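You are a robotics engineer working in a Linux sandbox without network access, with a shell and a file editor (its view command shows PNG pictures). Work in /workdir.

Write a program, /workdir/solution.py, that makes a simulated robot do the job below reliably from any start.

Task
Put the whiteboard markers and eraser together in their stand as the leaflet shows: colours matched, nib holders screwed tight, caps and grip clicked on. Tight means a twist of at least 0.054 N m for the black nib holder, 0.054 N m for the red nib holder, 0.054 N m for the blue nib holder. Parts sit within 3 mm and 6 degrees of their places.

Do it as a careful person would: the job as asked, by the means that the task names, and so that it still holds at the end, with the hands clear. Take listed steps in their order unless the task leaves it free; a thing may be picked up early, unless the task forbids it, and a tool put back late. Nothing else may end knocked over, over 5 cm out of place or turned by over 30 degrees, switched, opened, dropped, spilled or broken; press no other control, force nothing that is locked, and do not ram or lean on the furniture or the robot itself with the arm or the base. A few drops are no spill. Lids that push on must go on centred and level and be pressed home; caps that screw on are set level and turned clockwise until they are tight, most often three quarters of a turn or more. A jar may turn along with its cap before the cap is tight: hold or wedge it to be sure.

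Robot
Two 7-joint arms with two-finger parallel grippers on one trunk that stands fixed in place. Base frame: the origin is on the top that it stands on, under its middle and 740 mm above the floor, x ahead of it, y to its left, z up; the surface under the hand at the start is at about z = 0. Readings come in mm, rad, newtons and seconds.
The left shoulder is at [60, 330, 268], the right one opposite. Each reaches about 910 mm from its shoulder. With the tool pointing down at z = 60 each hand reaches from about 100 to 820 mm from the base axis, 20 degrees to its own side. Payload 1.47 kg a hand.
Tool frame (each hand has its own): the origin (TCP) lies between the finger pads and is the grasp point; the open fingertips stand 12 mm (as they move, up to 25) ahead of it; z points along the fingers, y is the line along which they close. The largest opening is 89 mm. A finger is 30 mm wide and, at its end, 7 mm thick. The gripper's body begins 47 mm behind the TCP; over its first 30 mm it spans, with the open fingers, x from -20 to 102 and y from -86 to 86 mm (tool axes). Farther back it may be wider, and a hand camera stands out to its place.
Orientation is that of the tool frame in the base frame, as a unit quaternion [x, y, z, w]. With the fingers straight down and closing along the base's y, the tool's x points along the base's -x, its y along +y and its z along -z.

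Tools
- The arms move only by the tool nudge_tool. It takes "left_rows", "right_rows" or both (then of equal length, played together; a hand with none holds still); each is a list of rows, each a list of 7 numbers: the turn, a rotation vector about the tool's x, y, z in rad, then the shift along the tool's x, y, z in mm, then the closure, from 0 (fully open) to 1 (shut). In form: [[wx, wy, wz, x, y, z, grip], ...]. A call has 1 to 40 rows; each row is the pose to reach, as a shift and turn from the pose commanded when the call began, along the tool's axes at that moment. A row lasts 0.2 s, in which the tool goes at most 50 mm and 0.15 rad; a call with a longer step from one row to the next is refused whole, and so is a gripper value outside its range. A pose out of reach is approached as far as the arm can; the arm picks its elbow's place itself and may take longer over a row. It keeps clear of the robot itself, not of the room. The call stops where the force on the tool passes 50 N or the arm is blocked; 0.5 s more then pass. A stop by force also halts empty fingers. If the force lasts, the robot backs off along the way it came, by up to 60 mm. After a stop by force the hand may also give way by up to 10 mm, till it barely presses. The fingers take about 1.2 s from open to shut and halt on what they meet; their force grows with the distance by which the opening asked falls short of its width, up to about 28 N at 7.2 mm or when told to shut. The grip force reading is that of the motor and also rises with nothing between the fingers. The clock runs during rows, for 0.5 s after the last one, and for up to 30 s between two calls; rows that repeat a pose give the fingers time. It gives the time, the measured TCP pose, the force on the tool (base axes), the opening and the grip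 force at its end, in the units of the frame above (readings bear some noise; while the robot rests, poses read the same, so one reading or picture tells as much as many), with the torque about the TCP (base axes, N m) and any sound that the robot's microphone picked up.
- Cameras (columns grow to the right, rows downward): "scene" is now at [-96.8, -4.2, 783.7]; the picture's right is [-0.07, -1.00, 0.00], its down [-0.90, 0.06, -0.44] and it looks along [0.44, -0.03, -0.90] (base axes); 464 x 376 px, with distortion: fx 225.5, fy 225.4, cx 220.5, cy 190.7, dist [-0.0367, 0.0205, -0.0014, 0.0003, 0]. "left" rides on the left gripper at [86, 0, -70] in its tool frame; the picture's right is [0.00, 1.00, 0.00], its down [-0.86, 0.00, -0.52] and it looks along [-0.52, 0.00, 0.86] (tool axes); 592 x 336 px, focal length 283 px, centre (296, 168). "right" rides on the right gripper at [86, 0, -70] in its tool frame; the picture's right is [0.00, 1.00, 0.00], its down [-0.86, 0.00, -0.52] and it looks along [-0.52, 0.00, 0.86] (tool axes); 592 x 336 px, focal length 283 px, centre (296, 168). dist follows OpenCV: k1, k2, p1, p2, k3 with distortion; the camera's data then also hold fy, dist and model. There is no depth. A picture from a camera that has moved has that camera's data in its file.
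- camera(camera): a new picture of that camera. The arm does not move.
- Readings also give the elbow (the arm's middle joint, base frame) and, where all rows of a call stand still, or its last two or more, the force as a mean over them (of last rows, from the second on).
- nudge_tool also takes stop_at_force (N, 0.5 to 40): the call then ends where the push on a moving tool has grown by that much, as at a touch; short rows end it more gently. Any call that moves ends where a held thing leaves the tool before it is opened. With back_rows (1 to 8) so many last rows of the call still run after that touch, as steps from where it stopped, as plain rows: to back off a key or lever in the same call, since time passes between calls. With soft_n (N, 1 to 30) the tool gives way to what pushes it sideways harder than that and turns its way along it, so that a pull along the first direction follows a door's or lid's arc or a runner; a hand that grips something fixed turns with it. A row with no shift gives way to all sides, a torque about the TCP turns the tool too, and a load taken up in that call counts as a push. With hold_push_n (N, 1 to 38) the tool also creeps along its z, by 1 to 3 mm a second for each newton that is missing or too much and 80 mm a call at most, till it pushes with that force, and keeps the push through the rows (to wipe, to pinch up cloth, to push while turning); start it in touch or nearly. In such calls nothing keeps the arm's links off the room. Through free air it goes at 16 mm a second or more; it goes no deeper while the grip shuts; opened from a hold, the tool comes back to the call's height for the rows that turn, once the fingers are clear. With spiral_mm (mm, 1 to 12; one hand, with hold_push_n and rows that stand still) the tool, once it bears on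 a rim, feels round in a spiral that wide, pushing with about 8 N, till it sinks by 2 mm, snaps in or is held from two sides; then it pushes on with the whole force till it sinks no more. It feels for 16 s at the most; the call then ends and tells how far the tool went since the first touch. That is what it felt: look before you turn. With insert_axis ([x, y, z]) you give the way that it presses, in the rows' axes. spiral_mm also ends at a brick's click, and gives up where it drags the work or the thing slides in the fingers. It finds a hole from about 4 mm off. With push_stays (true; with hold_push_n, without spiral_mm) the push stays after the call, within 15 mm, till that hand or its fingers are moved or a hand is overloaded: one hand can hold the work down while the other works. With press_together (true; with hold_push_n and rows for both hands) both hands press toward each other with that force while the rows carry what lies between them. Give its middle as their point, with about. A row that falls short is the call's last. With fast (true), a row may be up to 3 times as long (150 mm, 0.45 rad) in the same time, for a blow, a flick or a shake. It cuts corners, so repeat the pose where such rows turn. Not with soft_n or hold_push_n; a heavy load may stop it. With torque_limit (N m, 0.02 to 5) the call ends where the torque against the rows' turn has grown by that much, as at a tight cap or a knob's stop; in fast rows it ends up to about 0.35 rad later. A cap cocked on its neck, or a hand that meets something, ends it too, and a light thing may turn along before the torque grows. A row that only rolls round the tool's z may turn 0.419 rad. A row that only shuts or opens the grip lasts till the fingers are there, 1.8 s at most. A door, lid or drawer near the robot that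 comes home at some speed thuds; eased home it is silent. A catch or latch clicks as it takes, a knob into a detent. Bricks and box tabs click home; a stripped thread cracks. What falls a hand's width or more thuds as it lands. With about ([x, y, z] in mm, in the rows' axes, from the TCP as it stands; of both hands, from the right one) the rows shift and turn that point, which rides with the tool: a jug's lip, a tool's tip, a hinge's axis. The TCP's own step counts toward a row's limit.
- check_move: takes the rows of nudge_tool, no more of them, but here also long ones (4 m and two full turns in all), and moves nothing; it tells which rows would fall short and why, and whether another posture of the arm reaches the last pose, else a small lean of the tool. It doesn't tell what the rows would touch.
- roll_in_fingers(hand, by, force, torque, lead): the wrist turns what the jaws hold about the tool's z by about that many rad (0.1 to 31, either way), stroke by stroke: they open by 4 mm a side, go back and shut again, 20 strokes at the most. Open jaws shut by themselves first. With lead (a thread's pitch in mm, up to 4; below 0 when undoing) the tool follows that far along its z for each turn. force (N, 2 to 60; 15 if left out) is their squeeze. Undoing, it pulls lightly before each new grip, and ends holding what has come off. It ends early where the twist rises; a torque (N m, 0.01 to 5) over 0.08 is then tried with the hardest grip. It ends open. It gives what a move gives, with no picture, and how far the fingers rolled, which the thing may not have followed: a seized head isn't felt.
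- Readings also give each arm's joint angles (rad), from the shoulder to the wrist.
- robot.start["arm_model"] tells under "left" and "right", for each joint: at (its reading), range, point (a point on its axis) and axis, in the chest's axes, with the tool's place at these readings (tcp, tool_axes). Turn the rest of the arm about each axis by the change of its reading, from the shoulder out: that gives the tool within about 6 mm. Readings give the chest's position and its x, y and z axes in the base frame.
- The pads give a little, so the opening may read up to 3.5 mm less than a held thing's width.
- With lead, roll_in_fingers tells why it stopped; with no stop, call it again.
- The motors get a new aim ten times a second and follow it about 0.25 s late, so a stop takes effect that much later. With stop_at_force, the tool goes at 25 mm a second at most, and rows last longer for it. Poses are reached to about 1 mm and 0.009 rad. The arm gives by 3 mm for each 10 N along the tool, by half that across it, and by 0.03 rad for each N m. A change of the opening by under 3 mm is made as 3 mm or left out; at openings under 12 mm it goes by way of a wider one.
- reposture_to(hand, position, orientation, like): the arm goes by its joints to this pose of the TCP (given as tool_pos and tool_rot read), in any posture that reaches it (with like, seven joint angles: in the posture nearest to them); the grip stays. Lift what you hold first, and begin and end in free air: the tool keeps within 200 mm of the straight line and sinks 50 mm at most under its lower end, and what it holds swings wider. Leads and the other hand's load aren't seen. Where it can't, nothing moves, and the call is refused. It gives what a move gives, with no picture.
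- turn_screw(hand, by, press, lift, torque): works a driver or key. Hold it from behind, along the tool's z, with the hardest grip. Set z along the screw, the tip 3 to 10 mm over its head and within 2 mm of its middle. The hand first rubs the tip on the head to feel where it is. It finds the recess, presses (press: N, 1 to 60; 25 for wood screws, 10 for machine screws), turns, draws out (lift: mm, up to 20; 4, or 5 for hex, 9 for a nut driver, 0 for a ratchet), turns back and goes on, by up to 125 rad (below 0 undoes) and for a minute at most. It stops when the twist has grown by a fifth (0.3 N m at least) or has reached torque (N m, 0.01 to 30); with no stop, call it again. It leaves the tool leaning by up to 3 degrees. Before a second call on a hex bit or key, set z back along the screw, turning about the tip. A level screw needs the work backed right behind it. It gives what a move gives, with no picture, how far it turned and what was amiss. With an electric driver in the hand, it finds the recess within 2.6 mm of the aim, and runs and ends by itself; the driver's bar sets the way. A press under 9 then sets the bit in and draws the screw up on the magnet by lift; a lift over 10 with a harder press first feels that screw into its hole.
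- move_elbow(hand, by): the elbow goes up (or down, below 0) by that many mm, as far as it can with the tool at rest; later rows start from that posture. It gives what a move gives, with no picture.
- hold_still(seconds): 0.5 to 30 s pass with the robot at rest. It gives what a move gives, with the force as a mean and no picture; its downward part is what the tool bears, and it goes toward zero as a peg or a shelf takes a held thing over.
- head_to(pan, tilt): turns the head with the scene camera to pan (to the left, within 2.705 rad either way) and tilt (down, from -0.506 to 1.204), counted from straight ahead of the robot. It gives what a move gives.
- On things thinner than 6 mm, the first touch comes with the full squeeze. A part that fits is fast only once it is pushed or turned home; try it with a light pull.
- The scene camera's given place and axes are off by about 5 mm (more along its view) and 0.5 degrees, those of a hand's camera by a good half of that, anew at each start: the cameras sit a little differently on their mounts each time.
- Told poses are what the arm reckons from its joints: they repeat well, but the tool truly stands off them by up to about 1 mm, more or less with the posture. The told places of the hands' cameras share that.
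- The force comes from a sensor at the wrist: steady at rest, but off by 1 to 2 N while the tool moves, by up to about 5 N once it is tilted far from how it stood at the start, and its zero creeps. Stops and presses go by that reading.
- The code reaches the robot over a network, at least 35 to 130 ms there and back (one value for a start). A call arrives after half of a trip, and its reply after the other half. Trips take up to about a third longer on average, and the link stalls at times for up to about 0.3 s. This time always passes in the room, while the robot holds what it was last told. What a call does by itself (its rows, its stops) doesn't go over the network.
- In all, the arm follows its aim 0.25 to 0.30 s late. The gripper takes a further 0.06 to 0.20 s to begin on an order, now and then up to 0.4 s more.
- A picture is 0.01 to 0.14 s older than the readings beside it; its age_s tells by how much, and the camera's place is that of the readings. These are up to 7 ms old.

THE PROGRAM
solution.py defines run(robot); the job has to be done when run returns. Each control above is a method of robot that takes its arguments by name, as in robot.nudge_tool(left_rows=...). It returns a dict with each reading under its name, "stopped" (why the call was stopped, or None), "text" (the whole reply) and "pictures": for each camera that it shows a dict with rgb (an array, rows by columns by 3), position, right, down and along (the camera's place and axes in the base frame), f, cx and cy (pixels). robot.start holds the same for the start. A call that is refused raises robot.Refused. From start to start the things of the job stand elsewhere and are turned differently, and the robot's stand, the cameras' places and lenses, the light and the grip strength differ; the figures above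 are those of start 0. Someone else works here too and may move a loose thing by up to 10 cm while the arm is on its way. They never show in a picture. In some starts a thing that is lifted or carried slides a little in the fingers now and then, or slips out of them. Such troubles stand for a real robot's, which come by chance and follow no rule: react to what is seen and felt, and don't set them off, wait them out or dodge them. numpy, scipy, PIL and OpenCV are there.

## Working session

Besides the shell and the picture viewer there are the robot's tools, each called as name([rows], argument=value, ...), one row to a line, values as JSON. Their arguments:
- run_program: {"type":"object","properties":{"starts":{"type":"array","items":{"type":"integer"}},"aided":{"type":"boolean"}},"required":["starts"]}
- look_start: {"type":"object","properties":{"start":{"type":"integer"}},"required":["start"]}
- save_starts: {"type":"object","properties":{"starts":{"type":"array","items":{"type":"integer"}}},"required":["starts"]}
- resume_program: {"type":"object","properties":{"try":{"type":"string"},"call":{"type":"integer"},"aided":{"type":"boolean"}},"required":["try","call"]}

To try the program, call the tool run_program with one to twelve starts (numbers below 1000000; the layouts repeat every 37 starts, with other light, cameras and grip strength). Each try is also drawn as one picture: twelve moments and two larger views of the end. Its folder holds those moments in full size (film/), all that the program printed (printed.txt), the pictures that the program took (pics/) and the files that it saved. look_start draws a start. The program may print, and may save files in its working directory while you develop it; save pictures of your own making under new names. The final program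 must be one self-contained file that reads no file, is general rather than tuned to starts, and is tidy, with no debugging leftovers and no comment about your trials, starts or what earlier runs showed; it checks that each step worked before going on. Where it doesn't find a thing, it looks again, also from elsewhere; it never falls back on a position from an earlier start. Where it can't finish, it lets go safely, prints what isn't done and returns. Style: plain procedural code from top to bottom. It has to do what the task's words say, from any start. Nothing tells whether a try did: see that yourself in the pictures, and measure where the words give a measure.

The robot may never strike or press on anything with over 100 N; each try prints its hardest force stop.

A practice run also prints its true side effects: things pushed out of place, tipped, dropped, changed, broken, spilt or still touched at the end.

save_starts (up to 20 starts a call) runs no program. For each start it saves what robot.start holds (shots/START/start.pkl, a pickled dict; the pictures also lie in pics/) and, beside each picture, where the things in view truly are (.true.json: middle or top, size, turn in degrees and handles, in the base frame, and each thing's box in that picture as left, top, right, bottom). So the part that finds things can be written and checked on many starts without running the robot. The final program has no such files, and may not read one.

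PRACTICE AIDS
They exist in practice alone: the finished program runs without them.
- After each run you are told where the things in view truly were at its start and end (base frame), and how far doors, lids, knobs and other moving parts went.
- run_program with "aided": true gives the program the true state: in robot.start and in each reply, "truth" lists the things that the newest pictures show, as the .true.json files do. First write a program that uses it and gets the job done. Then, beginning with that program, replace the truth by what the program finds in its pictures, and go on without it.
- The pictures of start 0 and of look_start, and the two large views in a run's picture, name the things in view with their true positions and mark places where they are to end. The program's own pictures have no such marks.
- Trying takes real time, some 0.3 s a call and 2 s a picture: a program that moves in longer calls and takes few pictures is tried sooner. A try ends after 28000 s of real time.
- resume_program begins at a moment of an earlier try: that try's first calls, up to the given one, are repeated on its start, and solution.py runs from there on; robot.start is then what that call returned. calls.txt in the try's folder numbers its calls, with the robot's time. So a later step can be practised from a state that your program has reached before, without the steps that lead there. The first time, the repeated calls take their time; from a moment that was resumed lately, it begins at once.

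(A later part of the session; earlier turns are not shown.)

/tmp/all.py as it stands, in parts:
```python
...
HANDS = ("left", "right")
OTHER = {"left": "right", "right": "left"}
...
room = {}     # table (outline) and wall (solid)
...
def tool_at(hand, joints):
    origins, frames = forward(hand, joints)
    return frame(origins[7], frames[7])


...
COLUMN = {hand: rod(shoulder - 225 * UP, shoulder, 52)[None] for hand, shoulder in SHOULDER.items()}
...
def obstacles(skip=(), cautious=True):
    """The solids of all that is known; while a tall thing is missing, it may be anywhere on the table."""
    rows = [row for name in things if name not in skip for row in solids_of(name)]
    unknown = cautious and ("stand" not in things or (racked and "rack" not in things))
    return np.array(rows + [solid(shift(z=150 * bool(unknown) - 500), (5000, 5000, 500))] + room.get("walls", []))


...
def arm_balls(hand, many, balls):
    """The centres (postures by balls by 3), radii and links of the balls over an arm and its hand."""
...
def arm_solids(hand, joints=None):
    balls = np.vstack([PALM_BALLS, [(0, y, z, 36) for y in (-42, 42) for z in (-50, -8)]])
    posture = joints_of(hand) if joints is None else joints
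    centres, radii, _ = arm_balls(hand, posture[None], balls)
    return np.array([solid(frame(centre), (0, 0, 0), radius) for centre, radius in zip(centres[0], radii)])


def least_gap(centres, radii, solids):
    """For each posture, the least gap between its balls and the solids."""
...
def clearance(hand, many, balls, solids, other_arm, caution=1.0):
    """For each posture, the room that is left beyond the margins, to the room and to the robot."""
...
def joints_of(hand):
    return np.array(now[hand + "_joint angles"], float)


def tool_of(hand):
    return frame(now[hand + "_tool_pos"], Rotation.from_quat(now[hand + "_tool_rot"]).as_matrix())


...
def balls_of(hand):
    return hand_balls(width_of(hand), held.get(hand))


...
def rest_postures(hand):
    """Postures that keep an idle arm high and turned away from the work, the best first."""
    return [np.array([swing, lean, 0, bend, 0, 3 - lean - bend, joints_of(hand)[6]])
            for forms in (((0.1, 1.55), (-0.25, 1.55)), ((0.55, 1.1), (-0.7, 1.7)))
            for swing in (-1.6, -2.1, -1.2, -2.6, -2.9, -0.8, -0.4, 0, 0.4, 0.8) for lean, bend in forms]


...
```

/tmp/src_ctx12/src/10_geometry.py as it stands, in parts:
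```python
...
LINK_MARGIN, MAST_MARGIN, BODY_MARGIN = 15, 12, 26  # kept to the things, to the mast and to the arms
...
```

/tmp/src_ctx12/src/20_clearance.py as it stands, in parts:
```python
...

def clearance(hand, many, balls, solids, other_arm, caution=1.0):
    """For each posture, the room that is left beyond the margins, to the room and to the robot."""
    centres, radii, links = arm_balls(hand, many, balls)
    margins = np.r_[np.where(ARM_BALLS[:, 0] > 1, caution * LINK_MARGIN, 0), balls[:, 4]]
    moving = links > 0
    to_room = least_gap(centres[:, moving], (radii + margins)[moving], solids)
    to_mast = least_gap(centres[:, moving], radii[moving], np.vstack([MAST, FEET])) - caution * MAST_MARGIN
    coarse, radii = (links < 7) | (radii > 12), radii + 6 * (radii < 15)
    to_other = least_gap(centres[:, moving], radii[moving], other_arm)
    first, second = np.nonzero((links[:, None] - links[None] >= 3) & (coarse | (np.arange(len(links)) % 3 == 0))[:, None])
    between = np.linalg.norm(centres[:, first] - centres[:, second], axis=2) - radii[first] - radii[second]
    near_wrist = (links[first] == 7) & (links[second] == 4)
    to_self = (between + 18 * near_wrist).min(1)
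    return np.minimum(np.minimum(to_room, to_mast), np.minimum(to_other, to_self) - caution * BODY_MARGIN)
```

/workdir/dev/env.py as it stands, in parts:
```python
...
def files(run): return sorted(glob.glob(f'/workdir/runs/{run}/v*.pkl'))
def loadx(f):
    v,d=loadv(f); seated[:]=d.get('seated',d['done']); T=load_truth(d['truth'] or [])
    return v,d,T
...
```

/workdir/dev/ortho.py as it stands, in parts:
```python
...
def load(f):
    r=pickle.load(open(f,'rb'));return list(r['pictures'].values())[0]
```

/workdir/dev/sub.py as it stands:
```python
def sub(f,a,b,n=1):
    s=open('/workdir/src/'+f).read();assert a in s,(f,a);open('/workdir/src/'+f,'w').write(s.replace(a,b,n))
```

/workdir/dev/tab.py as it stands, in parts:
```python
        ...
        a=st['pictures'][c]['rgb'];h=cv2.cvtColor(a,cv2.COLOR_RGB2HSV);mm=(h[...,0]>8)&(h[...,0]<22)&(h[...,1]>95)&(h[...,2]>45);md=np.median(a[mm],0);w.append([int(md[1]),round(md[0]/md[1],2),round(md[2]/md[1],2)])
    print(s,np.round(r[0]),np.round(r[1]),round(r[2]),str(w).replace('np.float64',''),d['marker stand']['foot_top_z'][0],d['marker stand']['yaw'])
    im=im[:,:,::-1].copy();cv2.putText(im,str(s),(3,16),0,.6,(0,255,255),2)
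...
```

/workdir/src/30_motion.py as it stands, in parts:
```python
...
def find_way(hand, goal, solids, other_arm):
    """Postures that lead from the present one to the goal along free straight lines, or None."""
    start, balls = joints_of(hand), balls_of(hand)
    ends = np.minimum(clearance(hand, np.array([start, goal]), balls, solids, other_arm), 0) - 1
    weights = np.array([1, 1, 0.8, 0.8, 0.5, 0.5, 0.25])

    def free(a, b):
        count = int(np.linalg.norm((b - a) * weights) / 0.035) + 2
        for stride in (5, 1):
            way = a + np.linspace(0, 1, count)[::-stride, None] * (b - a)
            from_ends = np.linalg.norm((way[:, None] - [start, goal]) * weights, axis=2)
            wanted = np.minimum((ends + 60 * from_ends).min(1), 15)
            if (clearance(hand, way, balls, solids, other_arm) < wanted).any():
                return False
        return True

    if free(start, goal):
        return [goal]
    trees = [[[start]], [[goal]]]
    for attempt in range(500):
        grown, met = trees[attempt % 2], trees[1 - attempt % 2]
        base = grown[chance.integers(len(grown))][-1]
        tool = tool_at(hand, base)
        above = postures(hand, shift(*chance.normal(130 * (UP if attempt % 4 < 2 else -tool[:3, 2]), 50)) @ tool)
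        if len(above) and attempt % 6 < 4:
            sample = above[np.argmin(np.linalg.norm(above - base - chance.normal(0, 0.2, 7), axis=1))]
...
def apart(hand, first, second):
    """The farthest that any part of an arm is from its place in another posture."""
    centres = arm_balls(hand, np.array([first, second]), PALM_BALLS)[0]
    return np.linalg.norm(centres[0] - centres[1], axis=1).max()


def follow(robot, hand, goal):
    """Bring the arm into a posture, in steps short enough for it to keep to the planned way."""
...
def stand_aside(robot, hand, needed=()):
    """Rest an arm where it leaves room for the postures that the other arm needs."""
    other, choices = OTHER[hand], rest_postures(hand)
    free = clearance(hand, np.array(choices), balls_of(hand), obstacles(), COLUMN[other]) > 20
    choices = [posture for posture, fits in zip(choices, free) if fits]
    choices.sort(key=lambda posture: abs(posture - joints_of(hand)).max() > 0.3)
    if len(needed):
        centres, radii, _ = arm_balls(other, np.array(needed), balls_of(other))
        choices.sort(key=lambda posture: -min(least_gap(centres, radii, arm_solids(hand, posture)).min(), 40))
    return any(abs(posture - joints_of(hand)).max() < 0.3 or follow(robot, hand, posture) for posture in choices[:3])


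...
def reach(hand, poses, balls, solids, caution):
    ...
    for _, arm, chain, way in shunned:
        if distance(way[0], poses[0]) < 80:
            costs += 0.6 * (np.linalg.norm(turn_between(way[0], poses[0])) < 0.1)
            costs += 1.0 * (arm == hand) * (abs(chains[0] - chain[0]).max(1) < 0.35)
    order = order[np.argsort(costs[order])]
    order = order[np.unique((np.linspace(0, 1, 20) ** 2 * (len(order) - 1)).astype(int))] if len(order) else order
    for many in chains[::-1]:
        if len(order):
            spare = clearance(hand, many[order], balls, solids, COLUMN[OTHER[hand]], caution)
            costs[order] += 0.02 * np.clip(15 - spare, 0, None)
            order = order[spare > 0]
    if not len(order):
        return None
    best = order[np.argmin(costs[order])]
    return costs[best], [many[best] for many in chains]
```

View /workdir/runs/056_start716/film.png

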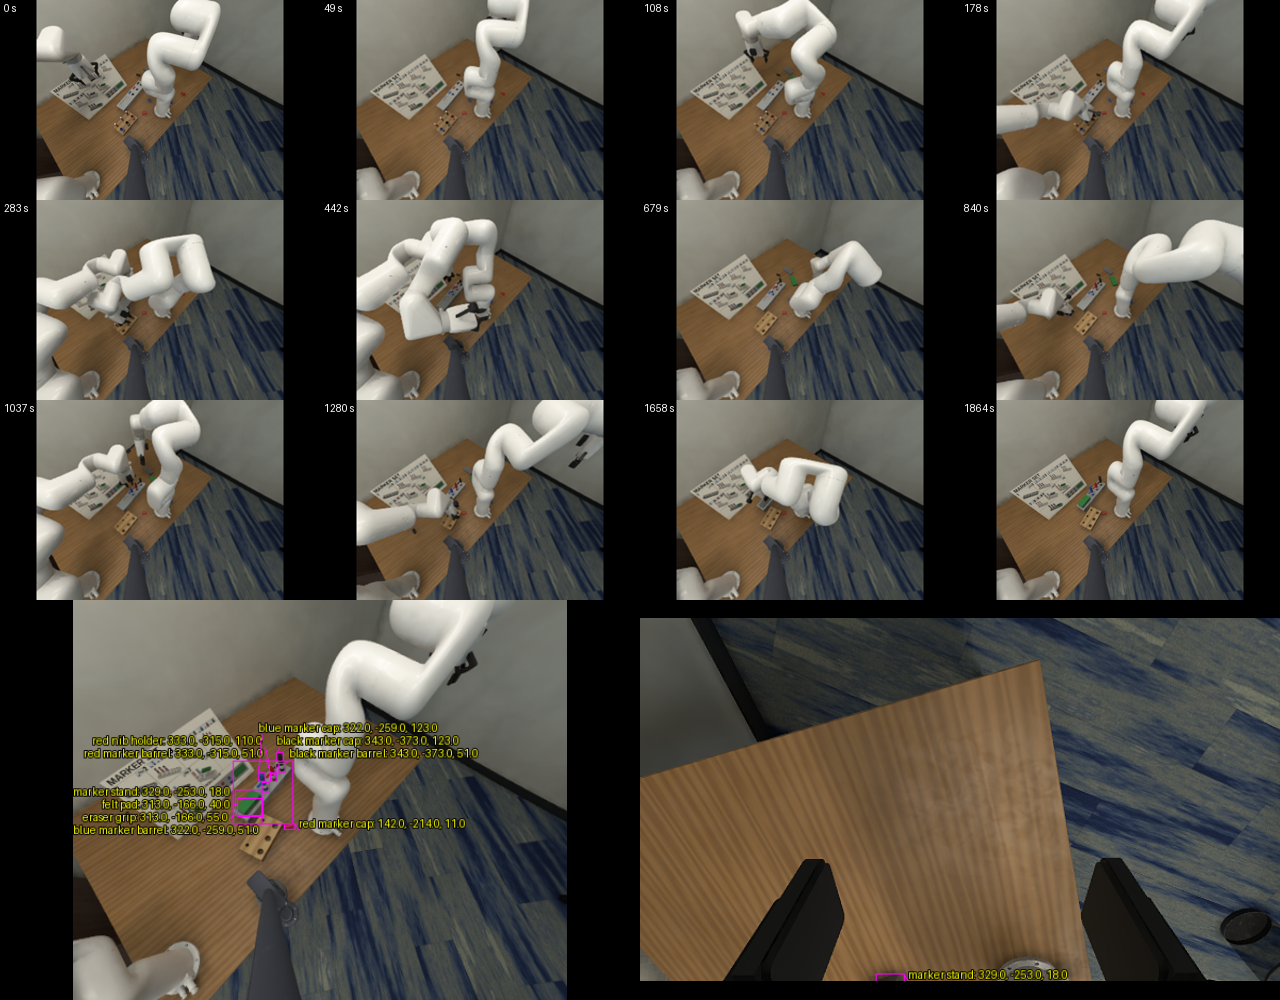

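```bash
cd /workdir; cat > /tmp/t1.py <<'E'
exec(open('/workdir/dev/env.py').read())
np.set_printoptions(precision=2,suppress=True,linewidth=200)
v,d,T=loadx('/workdir/runs/056_start716/v054.pkl')
print(room['table'] if 'table' in room else None); print(room.get('walls'))
for hand in HANDS:
    ch=np.array(rest_postures(hand))
    print(hand, joints_of(hand))
    print(clearance(hand,ch,balls_of(hand),obstacles(),COLUMN[OTHER[hand]]))
    print(clearance(hand,ch,balls_of(hand),obstacles()[:-len(room['walls'])],COLUMN[OTHER[hand]]))
# gap of right arm to left
for q in ([0.43,0.02,0.69,2.63,-0.21,0.85,0.44],[0.14,0.05,0.95,2.52,0.06,0.78,0.45],[0.17,0,.94,2.6,-.15,.84,.44]):
    q=np.array(q);c,r,l=arm_balls('right',q[None],balls_of('right'))
    print(tool_at('right',q)[:3,3],least_gap(c,r,arm_solids('left')),least_gap(c,r,obstacles()))
print(tool_of('left')[:3,3])
E
python3 /tmp/t1.py; grep -n "def find_table" -A48 src/40_vision.py
```

```text
(array([[   0.01,   -1.  ,    0.  ,  370.32],
       [   1.  ,    0.01,    0.  , -236.81],
       [   0.  ,    0.  ,    1.  ,    0.  ],
       [   0.  ,    0.  ,    0.  ,    1.  ]]), array([666.88, 441.15]))
[array([1831.41, -249.29,    0.  ,    1.  ,    0.01,    0.  ,   -0.01,    1.  ,    0.  ,    0.  ,    0.  ,    1.  , 1000.  , 3000.  , 3000.  ,    0.  ]), array([ 385.85, 1580.01,    0.  ,    0.01,   -1.  ,    0.  ,    1.  ,    0.01,    0.  ,    0.  ,    0.  ,    1.  , 1000.  , 3000.  ,  300.  ,    0.  ]), array([  354.79, -2053.62,     0.  ,    -0.01,     1.  ,     0.  ,    -1.  ,    -0.01,     0.  ,     0.  ,     0.  ,     1.  ,  1000.  ,  3000.  ,   300.  ,     0.  ])]
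left [ 1.04  0.64  0.15  1.29 -0.09  1.21  1.05]
[ 24.    24.    24.    24.    24.    24.    24.    24.    24.    24.    24.    24.    24.    24.    24.    24.    24.    24.    24.    24.   -20.64  24.   -20.64  24.   -20.64  24.   -20.64  24.
  24.    24.   -20.64  24.   -19.02  24.    24.    24.    24.    24.    24.    24.  ]
[24. 24. 24. 24. 24. 24. 24. 24. 24. 24. 24. 24. 24. 24. 24. 24. 24. 24. 24. 24. 24. 24. 24. 24. 24. 24. 24. 24. 24. 24. 24. 24. 24. 24. 24. 24. 24. 24. 24. 24.]
right [-0.64 -0.26  1.52  2.41  0.37  0.77  0.61]
[24. 24. 24. 24. 24. 24. 24. 24. 24. 24. 24. 24. 24. 24. 24. 24. 24. 24. 24. 24. 24. 24. 24. 24. 24. 24. 24. 24. 24. 24. 24. 24. 24. 24. 24. 24. 24. 24. 24. 24.]
[24. 24. 24. 24. 24. 24. 24. 24. 24. 24. 24. 24. 24. 24. 24. 24. 24. 24. 24. 24. 24. 24. 24. 24. 24. 24. 24. 24. 24. 24. 24. 24. 24. 24. 24. 24. 24. 24. 24. 24.]
[203.29 -92.06  39.08] [42.53] [-21.67]
[206.15 -16.66  62.45] [21.88] [-9.]
[209.8  -72.97  50.  ] [35.48] [-11.64]
[ 323.7 -257.4  179.6]
325:def find_table(views):
326-    xs = np.arange(-1300, 1301, 8.0)
327-    grid = np.stack(np.meshgrid(xs + 300, xs, [0.0], indexing="ij"), -1)[:, :, 0]
328-    wood, hidden = np.zeros(grid.shape[:2], bool), np.hypot(grid[..., 0], grid[..., 1]) < 1000
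329-    for view in views:
330-        pixels = project(view, grid)
331-        sight = sample(view["seen"], pixels) > 0.5
332-        wood |= sight & (sample(view["maps"]["wood"] * (1 - view["maps"]["dark"]), pixels) > 0.7)
333-        hidden &= ~sight
334-    wood = cv2.morphologyEx(wood.astype(np.uint8), cv2.MORPH_OPEN, np.ones((5, 5), np.uint8))
335-    if not wood.any():
336-        return
337-    _, labels = cv2.connectedComponents(cv2.dilate(wood | hidden, np.ones((5, 5), np.uint8)))
338-    top = (wood > 0) & (labels == np.bincount(labels[wood > 0]).argmax())
339-    centre, size, angle = cv2.minAreaRect(grid[top][:, :2].astype(np.float32))
340-    room["table"] = shift(*centre) @ spin(np.radians(angle)), np.array(size) / 2
341-
342-
343-def find_leaflet(views):
344-    """Find the leaflet; the wall is behind it, and furniture may stand at the table's ends."""
345-    slope, edge = LEAFLET_TOP[0] / LEAFLET_TOP[1], LEAFLET_WIDTH / 2
346-    across = np.linspace(20 - edge, edge - 20, 9)
347-    template = [("light", z * slope, y, z, 1) for z in (14, 90, 170, 250) for y in across]
348-    template += [("wood", -16, y, 0, 1.5) for y in across]
349-    template += [("wood", z * slope, y, z, 2.5) for z in (14, 50, 90) for y in (-edge - 16, edge + 16)]
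350-    score, pose = search(views, template, 10, np.radians(np.arange(0, 360, 4)), 120)
351-    note("leaflet", "%.2f" % score)  # dbg
352-    if score < 0.3:
353-        return
354-    for view in views:
355-        better, support, sight = fit_on_table(view, shape_of("leaflet"), pose, pose[:3, 3], spans=(5, 3, 2))
356-        if support * sight > 0.25 and distance(better, pose) < 30:
357-            pose = better
358-    things["leaflet"] = pose
359-    table, half = room["table"]
360-    sides = [(table @ spin(k * np.pi / 2), half[k % 2]) for k in range(4)]
361-    back = int(np.argmax([side[:3, 0] @ pose[:3, 0] for side, _ in sides]))
362-    room["walls"] = [solid(sides[back][0] @ shift(sides[back][1] + 1020), (1000, 3000, 3000))]
363-    room["walls"] += [solid(side @ shift(out + 1150), (1000, 3000, 300)) for side, out in sides[1 - back % 2::2]]
364-
365-
```

```bash
cd /workdir; grep -n "left" runs/056_start716/log.txt | grep -v "picture\|stroke" | sed 's/np.float64//g; s/  */ /g' | cut -c1-200 | head -30; awk '$0 ~ /./' runs/056_start716/calls.txt | sed -n '1,3p'; grep -nE " 2[23][0-9]\.[0-9]" runs/056_start716/calls.txt | cut -c1-200 | head -30
```

```text
1: 0.0 calibrate left 0.92 [ 1.55 -1.2 0.09]
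87: 155.0 plan red barrel left (0.45, (0.29), (0.62))
93: 177.9 gripped red barrel left 20.8 [-0.21 0.32 -0.14] [ 0.1 -0.3 0.4]
98: 196.8 * nudge_tool stopped in row 2 (left hand): it sank and bears again, or is held from two sides; the commanded pose is now the measured one []
106: 201.1 plan blue barrel left (0.0, (0.26), (0.41))
109: 211.4 gripped blue barrel left 20.8 [-0.4 -0.41 0.4 ] [ 0. -0.5 0.5]
205: 334.9 plan red cartridge left (0.45, (0.24), (0.37))
209: 363.7 gripped red cartridge left 12.0 [-0.54 -0.39 -0.18] [0. 0.1 0.5]
218: 385.5 plan blue cartridge left (0.0, (0.11), (0.51))
221: 396.1 gripped blue cartridge left 12.0 [ 0.34 -0.58 0.16] [-0.3 0. 0.6]
245: 437.8 plan black cartridge left (0.9, (0.27), (0.52))
250: 465.3 gripped black cartridge left 12.0 [-0.23 0.28 0.03] [-0.5 0. 1. ]
422: 828.9 gripped blue nib holder left 21.1 [0.41 0.36 0.2 ] [-0.3 0.3 1.9]
564:1123.2 * reposture_to stopped (right hand): the held thing left the tool; the commanded pose is now the measured one []
565:1123.2 off the way right stopped (right hand): the held thing left the tool; the commanded pose is now the measured one [0.29 0.03 0.73 2.48 0.04 0.77 0.51] [0.14 0.05 0.95 2.52 0.06 0.78 0.45]
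817:1467.7 no way left [ 1.02 0.65 0.21 1.19 -0.14 1.32 1.22] [-1.6 0.1 0. 1.55 0. 1.35 1.22]
818:1467.7 no way left [ 1.02 0.65 0.21 1.19 -0.14 1.32 1.22] [-1.6 -0.25 0. 1.55 0. 1.7 1.22]
819:1467.7 no way left [ 1.02 0.65 0.21 1.19 -0.14 1.32 1.22] [-2.1 0.1 0. 1.55 0. 1.35 1.22]
990:1750.5 plan red cap left (1.2, (0.68), (0.77))
1 1.9 s reposture_to
2 4.3 s reposture_to
3 5.9 s reposture_to
128:128 220.6 s nudge_tool
129:129 225.5 s nudge_tool
130:130 226.7 s nudge_tool
131:131 228.7 s nudge_tool
132:132 228.7 s camera
133:133 232.8 s nudge_tool
134:134 235.6 s reposture_to
135:135 238.1 s reposture_to
```

```bash
cd /workdir; cat > /tmp/t1.py <<'E'
exec(open('/workdir/dev/env.py').read())
np.set_printoptions(precision=2,suppress=True,linewidth=200)
for f in files('056_start716')[8:58:2]:
    d=pickle.load(open(f,'rb'));n=d['now'];print(f[-8:],n['time'],d['camera'],np.array(n['left_joint angles']),np.round(n['left_tool_pos']),np.array(n['right_joint angles']))
E
python3 /tmp/t1.py
```

```text
v009.pkl 85.5 right [-1.54  0.1  -0.07  1.55  0.    1.35  0.02] [ 45. 868. 371.] [-0.72 -0.02  0.46  1.97 -0.    1.18  1.05]
v011.pkl 108.5 right [-1.54  0.1  -0.07  1.55  0.01  1.35 -1.38] [ 43. 868. 370.] [-0.47 -0.22  0.46  2.16  0.1   1.18  0.81]
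v013.pkl 122.7 right [-1.54  0.1  -0.07  1.55  0.01  1.35 -1.37] [ 43. 867. 370.] [ 0.51 -0.35  0.67  2.56  0.26  1.18 -0.07]
v015.pkl 155.0 right [-1.54  0.1  -0.07  1.55  0.01  1.35 -1.37] [ 43. 867. 370.] [-0.19 -0.28  0.02  2.52  0.03  1.2   0.04]
v017.pkl 186.6 left [ 1.05  0.72  0.12  1.44  0.04  0.71 -0.41] [ 335. -315.  118.] [-1.58  0.1  -0.02  1.55  0.    1.35  0.04]
v019.pkl 206.2 left [ 0.92 -0.28  0.41  2.59  0.15  0.81  0.43] [147. -13. 138.] [-1.58  0.1  -0.02  1.55  0.    1.35  0.04]
v021.pkl 228.7 left [ 1.06  0.67  0.14  1.3  -0.09  1.17  0.46] [ 322. -258.  154.] [-1.58  0.1  -0.02  1.55  0.    1.35  0.04]
v023.pkl 372.7 left [ 1.    0.6   0.25  1.37 -0.26  0.91  0.33] [ 330. -312.  210.] [-1.54  0.1  -0.07  1.55  0.01  1.35 -2.32]
v025.pkl 390.7 left [ 0.7  -0.12  0.49  2.32  0.07  0.93  0.11] [209. -60. 173.] [-1.53  0.1  -0.07  1.55  0.01  1.35 -2.32]
v027.pkl 417.2 left [ 1.05  0.65  0.17  1.09 -0.11  1.42 -0.05] [ 322. -257.  247.] [-1.53  0.1  -0.07  1.55  0.01  1.35 -2.32]
v029.pkl 472.5 left [ 1.04  0.69  0.09  1.31  0.48  0.71 -0.98] [ 346. -362.  206.] [-1.67  0.1   0.07  1.55 -0.01  1.35 -2.24]
v031.pkl 501.2 right [-1.52  0.09 -0.08  1.56  0.01  1.34 -0.95] [ 44. 867. 371.] [-0.91 -0.1   0.29  2.56 -0.18  1.25 -0.24]
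v033.pkl 530.6 right [-1.52  0.09 -0.08  1.56  0.01  1.34 -0.95] [ 44. 867. 371.] [0.44 0.13 0.16 2.35 0.75 0.96 0.84]
v035.pkl 551.9 right [-1.52  0.09 -0.09  1.56  0.01  1.34 -0.95] [ 44. 868. 371.] [-1.45  0.6   0.72  2.16  0.43  1.65 -2.57]
v037.pkl 587.1 right [-1.52  0.09 -0.09  1.56  0.01  1.35 -0.95] [ 44. 868. 371.] [-0.07 -0.6  -0.08  2.72 -0.05  1.02 -1.94]
v039.pkl 690.5 right [-1.52  0.09 -0.09  1.56  0.01  1.34 -0.95] [ 44. 867. 371.] [-0.83 -0.58  1.71  2.61 -0.44  1.21  2.38]
v041.pkl 823.1 left [ 1.32  0.83  0.07  1.2  -0.06  1.11  0.88] [ 196. -325.   98.] [-2.78  0.1  -0.13  1.56  0.01  1.34 -0.75]
v043.pkl 872.2 right [-1.56  0.1  -0.04  1.55  0.01  1.35 -0.04] [ 45. 869. 372.] [ 0.78  0.27  0.4   2.15 -0.65  1.22 -0.59]
v045.pkl 929.0 left [ 1.2   0.65 -0.08  1.25  0.05  1.24  1.91] [ 323. -258.  182.] [-1.52  0.1  -0.09  1.54  0.01  1.35  2.25]
v047.pkl 1028.5 right [ 1.05  0.64  0.15  1.28 -0.1   1.21  1.05] [ 323. -258.  181.] [-0.15  0.47  0.02  1.8  -0.25  1.45 -0.32]
v049.pkl 1053.7 left [ 1.05  0.64  0.15  1.28 -0.1   1.21  1.05] [ 323. -258.  181.] [ 0.6  -0.77 -0.73  2.37 -0.02  1.38 -1.45]
v051.pkl 1065.6 right [ 1.04  0.64  0.15  1.29 -0.09  1.21  1.05] [ 324. -258.  180.] [ 0.49 -0.74 -0.54  2.63 -0.39  1.21 -0.83]
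v053.pkl 1096.5 right [ 1.04  0.64  0.15  1.29 -0.09  1.21  1.05] [ 324. -257.  180.] [-0.66 -0.22  1.54  2.41  0.32  0.77  0.8 ]
v055.pkl 1136.6 right [ 1.04  0.64  0.15  1.29 -0.09  1.21  1.05] [ 324. -257.  180.] [-0.68 -0.25  1.57  2.4   0.35  0.78 -0.15]
v057.pkl 1220.8 right [-1.56  0.1  -0.04  1.55 -0.    1.35  1.22] [ 45. 869. 370.] [ 0.43  0.2   0.83  2.09 -0.2   0.92  1.02]
```

```bash
cd /workdir; cat > /tmp/e.py <<'E'
exec(open('/workdir/dev/sub.py').read())
sub('20_clearance.py','''def clearance(hand, many, balls, solids, other_arm, caution=1.0):
    """For each posture, the room that is left beyond the margins, to the room and to the robot."""''','''def clearances(hand, many, balls, solids, other_arm, caution=1.0):
    """For each posture, the room that is left beyond the margins: to the things, the mast, the other arm and itself."""''')
sub('20_clearance.py','''    return np.minimum(np.minimum(to_room, to_mast), np.minimum(to_other, to_self) - caution * BODY_MARGIN)''','''    return np.c_[to_room, to_mast, np.c_[to_other, to_self] - caution * BODY_MARGIN]''')
sub('30_motion.py','''    ends = np.minimum(clearance(hand, np.array([start, goal]), balls, solids, other_arm), 0) - 1
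''','''    ends = np.minimum(clearances(hand, np.array([start, goal]), balls, solids, other_arm), 0) - 1
''')
sub('30_motion.py','''            wanted = np.minimum((ends + 60 * from_ends).min(1), 15)
            if (clearance(hand, way, balls, solids, other_arm) < wanted).any():''','''            wanted = np.minimum((ends + 60 * from_ends[..., None]).min(1), 15)
            if (clearances(hand, way, balls, solids, other_arm) < wanted).any():''')
sub('30_motion.py','''    if free(start, goal):
        return [goal]''','''    if ends[1].min() < -BODY_MARGIN:
        return None
    if free(start, goal):
        return [goal]''')
sub('30_motion.py','''    free = clearance(hand, np.array(choices), balls_of(hand), obstacles(), COLUMN[other]) > 20
''','''    free = clearances(hand, np.array(choices), balls_of(hand), obstacles(), COLUMN[other]).min(1) > 20
''')
sub('30_motion.py','''    choices.sort(key=lambda posture: abs(posture - joints_of(hand)).max() > 0.3)
''','''    choices.sort(key=lambda posture: apart(hand, posture, joints_of(hand)) > AT_REST)
''')
sub('30_motion.py','''    return any(abs(posture - joints_of(hand)).max() < 0.3 or follow(robot, hand, posture) for posture in choices[:3])''','''    return any(apart(hand, posture, joints_of(hand)) <= AT_REST or follow(robot, hand, posture) for posture in choices[:3])''')
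sub('30_motion.py','''            spare = clearance(hand, many[order], balls, solids, COLUMN[OTHER[hand]], caution)
''','''            spare = clearances(hand, many[order], balls, solids, COLUMN[OTHER[hand]], caution).min(1)
''')
E
python3 /tmp/e.py; grep -n "clearance(" src/*.py dev/*.py | cut -c1-120; sed -n 1,100p src/10_geometry.py
```

```text
dev/t_a.py:18:                c=clearance(h,P,hand_balls(w),obstacles([name]),COLUMN[OTHER[h]])
"""Puts the whiteboard markers and the eraser together in their stand.

Lengths are in mm, angles in rad, forces in N. A pose is a 4 x 4 matrix in the base frame. The pose
of a part has its origin in the middle of the end that goes down, and its z toward the other end.
"""
import itertools
import re

import cv2
import numpy as np
from scipy.optimize import linear_sum_assignment
from scipy.spatial.transform import Rotation

# ---------------------------------------------------------------------------------------- the set

COLOURS = ("black", "red", "blue")
PARTS = [colour + " " + kind for kind in ("barrel", "cartridge", "nib holder", "cap") for colour in COLOURS] + ["pad", "grip"]
RESTS_ON = dict(zip(PARTS, ["stand"] * 3 + PARTS[:9] + ["stand", "pad"]))
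# Round parts, as stacked pieces of (height, radius) rings.
PROFILE = {
    "barrel": [[(0, 10.5), (79, 10.5)], [(79, 8.5), (86, 8.5)]],
    "cartridge": [[(0, 6.0), (88, 6.0)]],
    "nib holder": [[(0, 10.5), (18, 10.5)], [(18, 7.0), (29, 7.0), (37, 3.0)], [(37, 2.6), (44, 1.2)]],
    "cap": [[(0, 10.5), (34.5, 10.5), (36, 9.0)]],
}
BAND, WHITE_END = (43, 66), [(83, 6), (86, 6), (88, 4.5)]  # a barrel's label, a cartridge's upper end
IN_MOUTH = [(83, 4), (84, 4)]  # that part of a cartridge which hides its barrel's bore
BLOCK = {"stand": (300, 76, 36), "rack": (160, 96, 30), "pad": (100, 44, 14), "grip": (100, 44, 20)}
SOCKETS = {"black": (-120, 8), "red": (-62, 8), "blue": (-4, 8)}
LABEL_ROW, LABEL_SIZE, SOCKET_RADIUS = -24, (30, 14), 11.1
TRAY = (88, 0)
JOINT, BOSS = (35, 12), 4  # half the size of the pad's boss and of the grip's recess; the boss's height
SEAT = {"barrel": 8, "cartridge": 12, "nib holder": 88, "cap": 105, "pad": 31, "grip": 45}
ENTRANCE = {"barrel": 36, "cartridge": 94, "nib holder": 100, "cap": 132, "pad": 36, "grip": 49}
RESTS_HIGH = {"nib holder": 5, "cap": 1.4, "grip": 1.5}  # above its seat, till it is screwed or pressed
SEATED_WITHIN = {"barrel": 14, "cartridge": 4, "nib holder": 4, "cap": 8, "pad": 2.6, "grip": 1.4}
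PITCH, RUN_DOWN, TIGHT = 1.6, 20, 0.054  # a nib holder's thread, the turn that runs it down, the twist in N m
COLLAR, STEM = 18, 14  # of a nib holder: the collar's height, the stem's thickness
RACK_ROWS = {"barrel": -28, "cartridge": 28}
RACK_COLUMNS, RACK_FLOOR = (-55, 0, 55), 5
NIB_DROOP = np.radians(15)
LEAFLET_WIDTH, LEAFLET_FOOT, LEAFLET_TOP = 420, 193, (153, 265)
LEAFLET_MARGIN = 16  # blank along its lower edge
TINT = {"black": (0, 0, 0), "red": (1, -1, 0), "blue": (-1, 0, 1)}
BORE_SHADE = {"black": 0.335, "red": 0.6, "blue": 0.6}  # an end of a cap whose middle is darker against its rim is open
WOOD = np.array([1.30, 1.0, 0.64])

# -------------------------------------------------------------------------------------- the robot

HANDS = ("left", "right")
OTHER = {"left": "right", "right": "left"}
SIDE = {"left": 1, "right": -1}
SHOULDER = {"left": np.array([60.0, 330, 268]), "right": np.array([60.0, -330, 268])}
JOINT_SIGNS = {"left": np.array([-1.0, 1, -1, 1, -1, 1, -1]), "right": np.ones(7)}
LOWEST = np.array([-3.054, -2.024, -3.054, -0.052, -3.054, -1.658, -3.054])
HIGHEST = np.array([3.054, 2.059, 3.054, 3.159, 3.054, 3.106, 3.054])
OFFSETS = np.array([[0, 0, 0], [0, 0, 0], [0, 0, 293], [52.5, 0, 0], [-77.5, 0, 342.5], [0, 0, 0],
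                    [-76, 0, 97], [0, 0, 149.8]])
FLANGE = np.diag([-1.0, -1, 1])
# Balls that cover the right arm: link, x, y, z, radius. The left arm is its mirror image.
ARM_BALLS = np.array([
    [0, 0, 0, -225, 52], [0, 0, 0, -180, 49], [0, 0, 0, -135, 49], [0, 0, -8, -90, 48],
    [0, 0, -18, -45, 45], [0, 0, -10, 0, 48], [1, 0, 70, 0, 50], [1, 0, 80, 60, 42],
    [1, 0, 70, 125, 50], [1, 0, 10, 130, 50], [1, 0, 0, 180, 46], [2, 0, 0, -70, 46],
    [2, 22, 14, -38, 45], [2, 52, 20, 0, 47], [3, 0, -60, 0, 48], [3, -38, -72, 36, 42],
    [3, -77, -66, 76, 46], [3, -77, -5, 85, 47], [3, -77, 0, 150, 43], [4, 0, 0, -150, 42],
    [4, 0, -22, -110, 40], [4, 0, -50, -72, 32], [4, 0, -58, -36, 32], [4, 0, -48, 0, 40],
    [5, 0, 0, 0, 41], [5, -40, 0, 0, 41], [5, -76, 0, 0, 44], [5, -76, 0, 45, 44],
    [5, -76, 0, 82, 46]], float)
# Balls that cover the gripper's body and camera, in the tool frame: x, y, z, radius.
PALM_BALLS = np.array([[0, -22, -72, 31], [0, 22, -72, 31], [0, -15, -112, 38], [0, 15, -112, 38],
                       [-38, 0, -92, 23], [-38, 0, -110, 23], [58, 0, -98, 14], [93, 0, -82, 20]], float)
FULLY_OPEN = 88.7
LINK_MARGIN, MAST_MARGIN, BODY_MARGIN = 15, 12, 26  # kept to the things, to the mast and to the arms
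CAUTIONS = (1.0, 0.73, 0.45)  # the shares of these margins that are tried in turn where room is short
UP = np.array([0.0, 0, 1])
CAMERA, CAMERA_TILT = (86, 0, -70), 0.66  # a hand camera's place, and its best line of sight from the tool's z
NEAR, FAR = 330, 540  # how far off a camera places a part well, and how far off it still finds it
WELL_CALIBRATED = 0.8
MIDDLE = np.array([330.0, 0, 0])  # of the space in which both arms work

# ------------------------------------------------------------------------------ how things are held

ALL_ROUND = np.arange(24) * np.pi / 12
# Spots at which a part is tried on a rim, from the middle outward, and at which a thread is made to catch.
RIM_TAPS = np.array([(0.72 * k ** 0.5 * np.cos(2.4 * k), 0.72 * k ** 0.5 * np.sin(2.4 * k)) for k in range(24)])
THREAD_TAPS = np.array([(0, 0)] + [(radius * np.cos(angle), radius * np.sin(angle))
                                   for radius, stride in ((1.7, 5), (3.3, 3)) for angle in ALL_ROUND[::stride]])
TAP_SPREAD = {"cartridge": 1.25, "nib holder": 2.4, "cap": 2.4, "pad": 1, "grip": 1}
# So far off its seat, across and along the line of the fingers, a part surely lands on the rim.
ON_RIM = {"nib holder": (10, 0), "pad": (0, 5), "grip": (0, 5)}
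HOVER, WAITS_ABOVE, FINGER_GAP, TABLE_GAP = 70, 18, 14, 1.8
# How far from a part's lower end the fingers begin, if it is taken lying.
FINGER_FOOT = {"barrel": 48, "cartridge": 60, "nib holder": -2, "cap": 2.5, "pad": 6.5, "grip": 5}
# For a part that is taken standing: the height of the grasp on it, and its depth in the fingers.
UPRIGHT_GRASP = {"barrel": (62, 24), "cartridge": (81, 8), "nib holder": (9, 7), "cap": (26, 10)}
# For a round part that lies: penalty, the camera's heading from the part's upper end, lean. The
# fingers lean toward the lower end, so that they still point down when the part has been stood up.
LYING_GRASPS = ((0.0, np.pi, 0.62), (0.2, np.pi, 0.45), (0.6, np.pi, 0.25), (0.8, 0, -0.9), (1.0, np.pi, 0),
                (1.2, 0, -0.65), (2.0, 0, -0.35))
```

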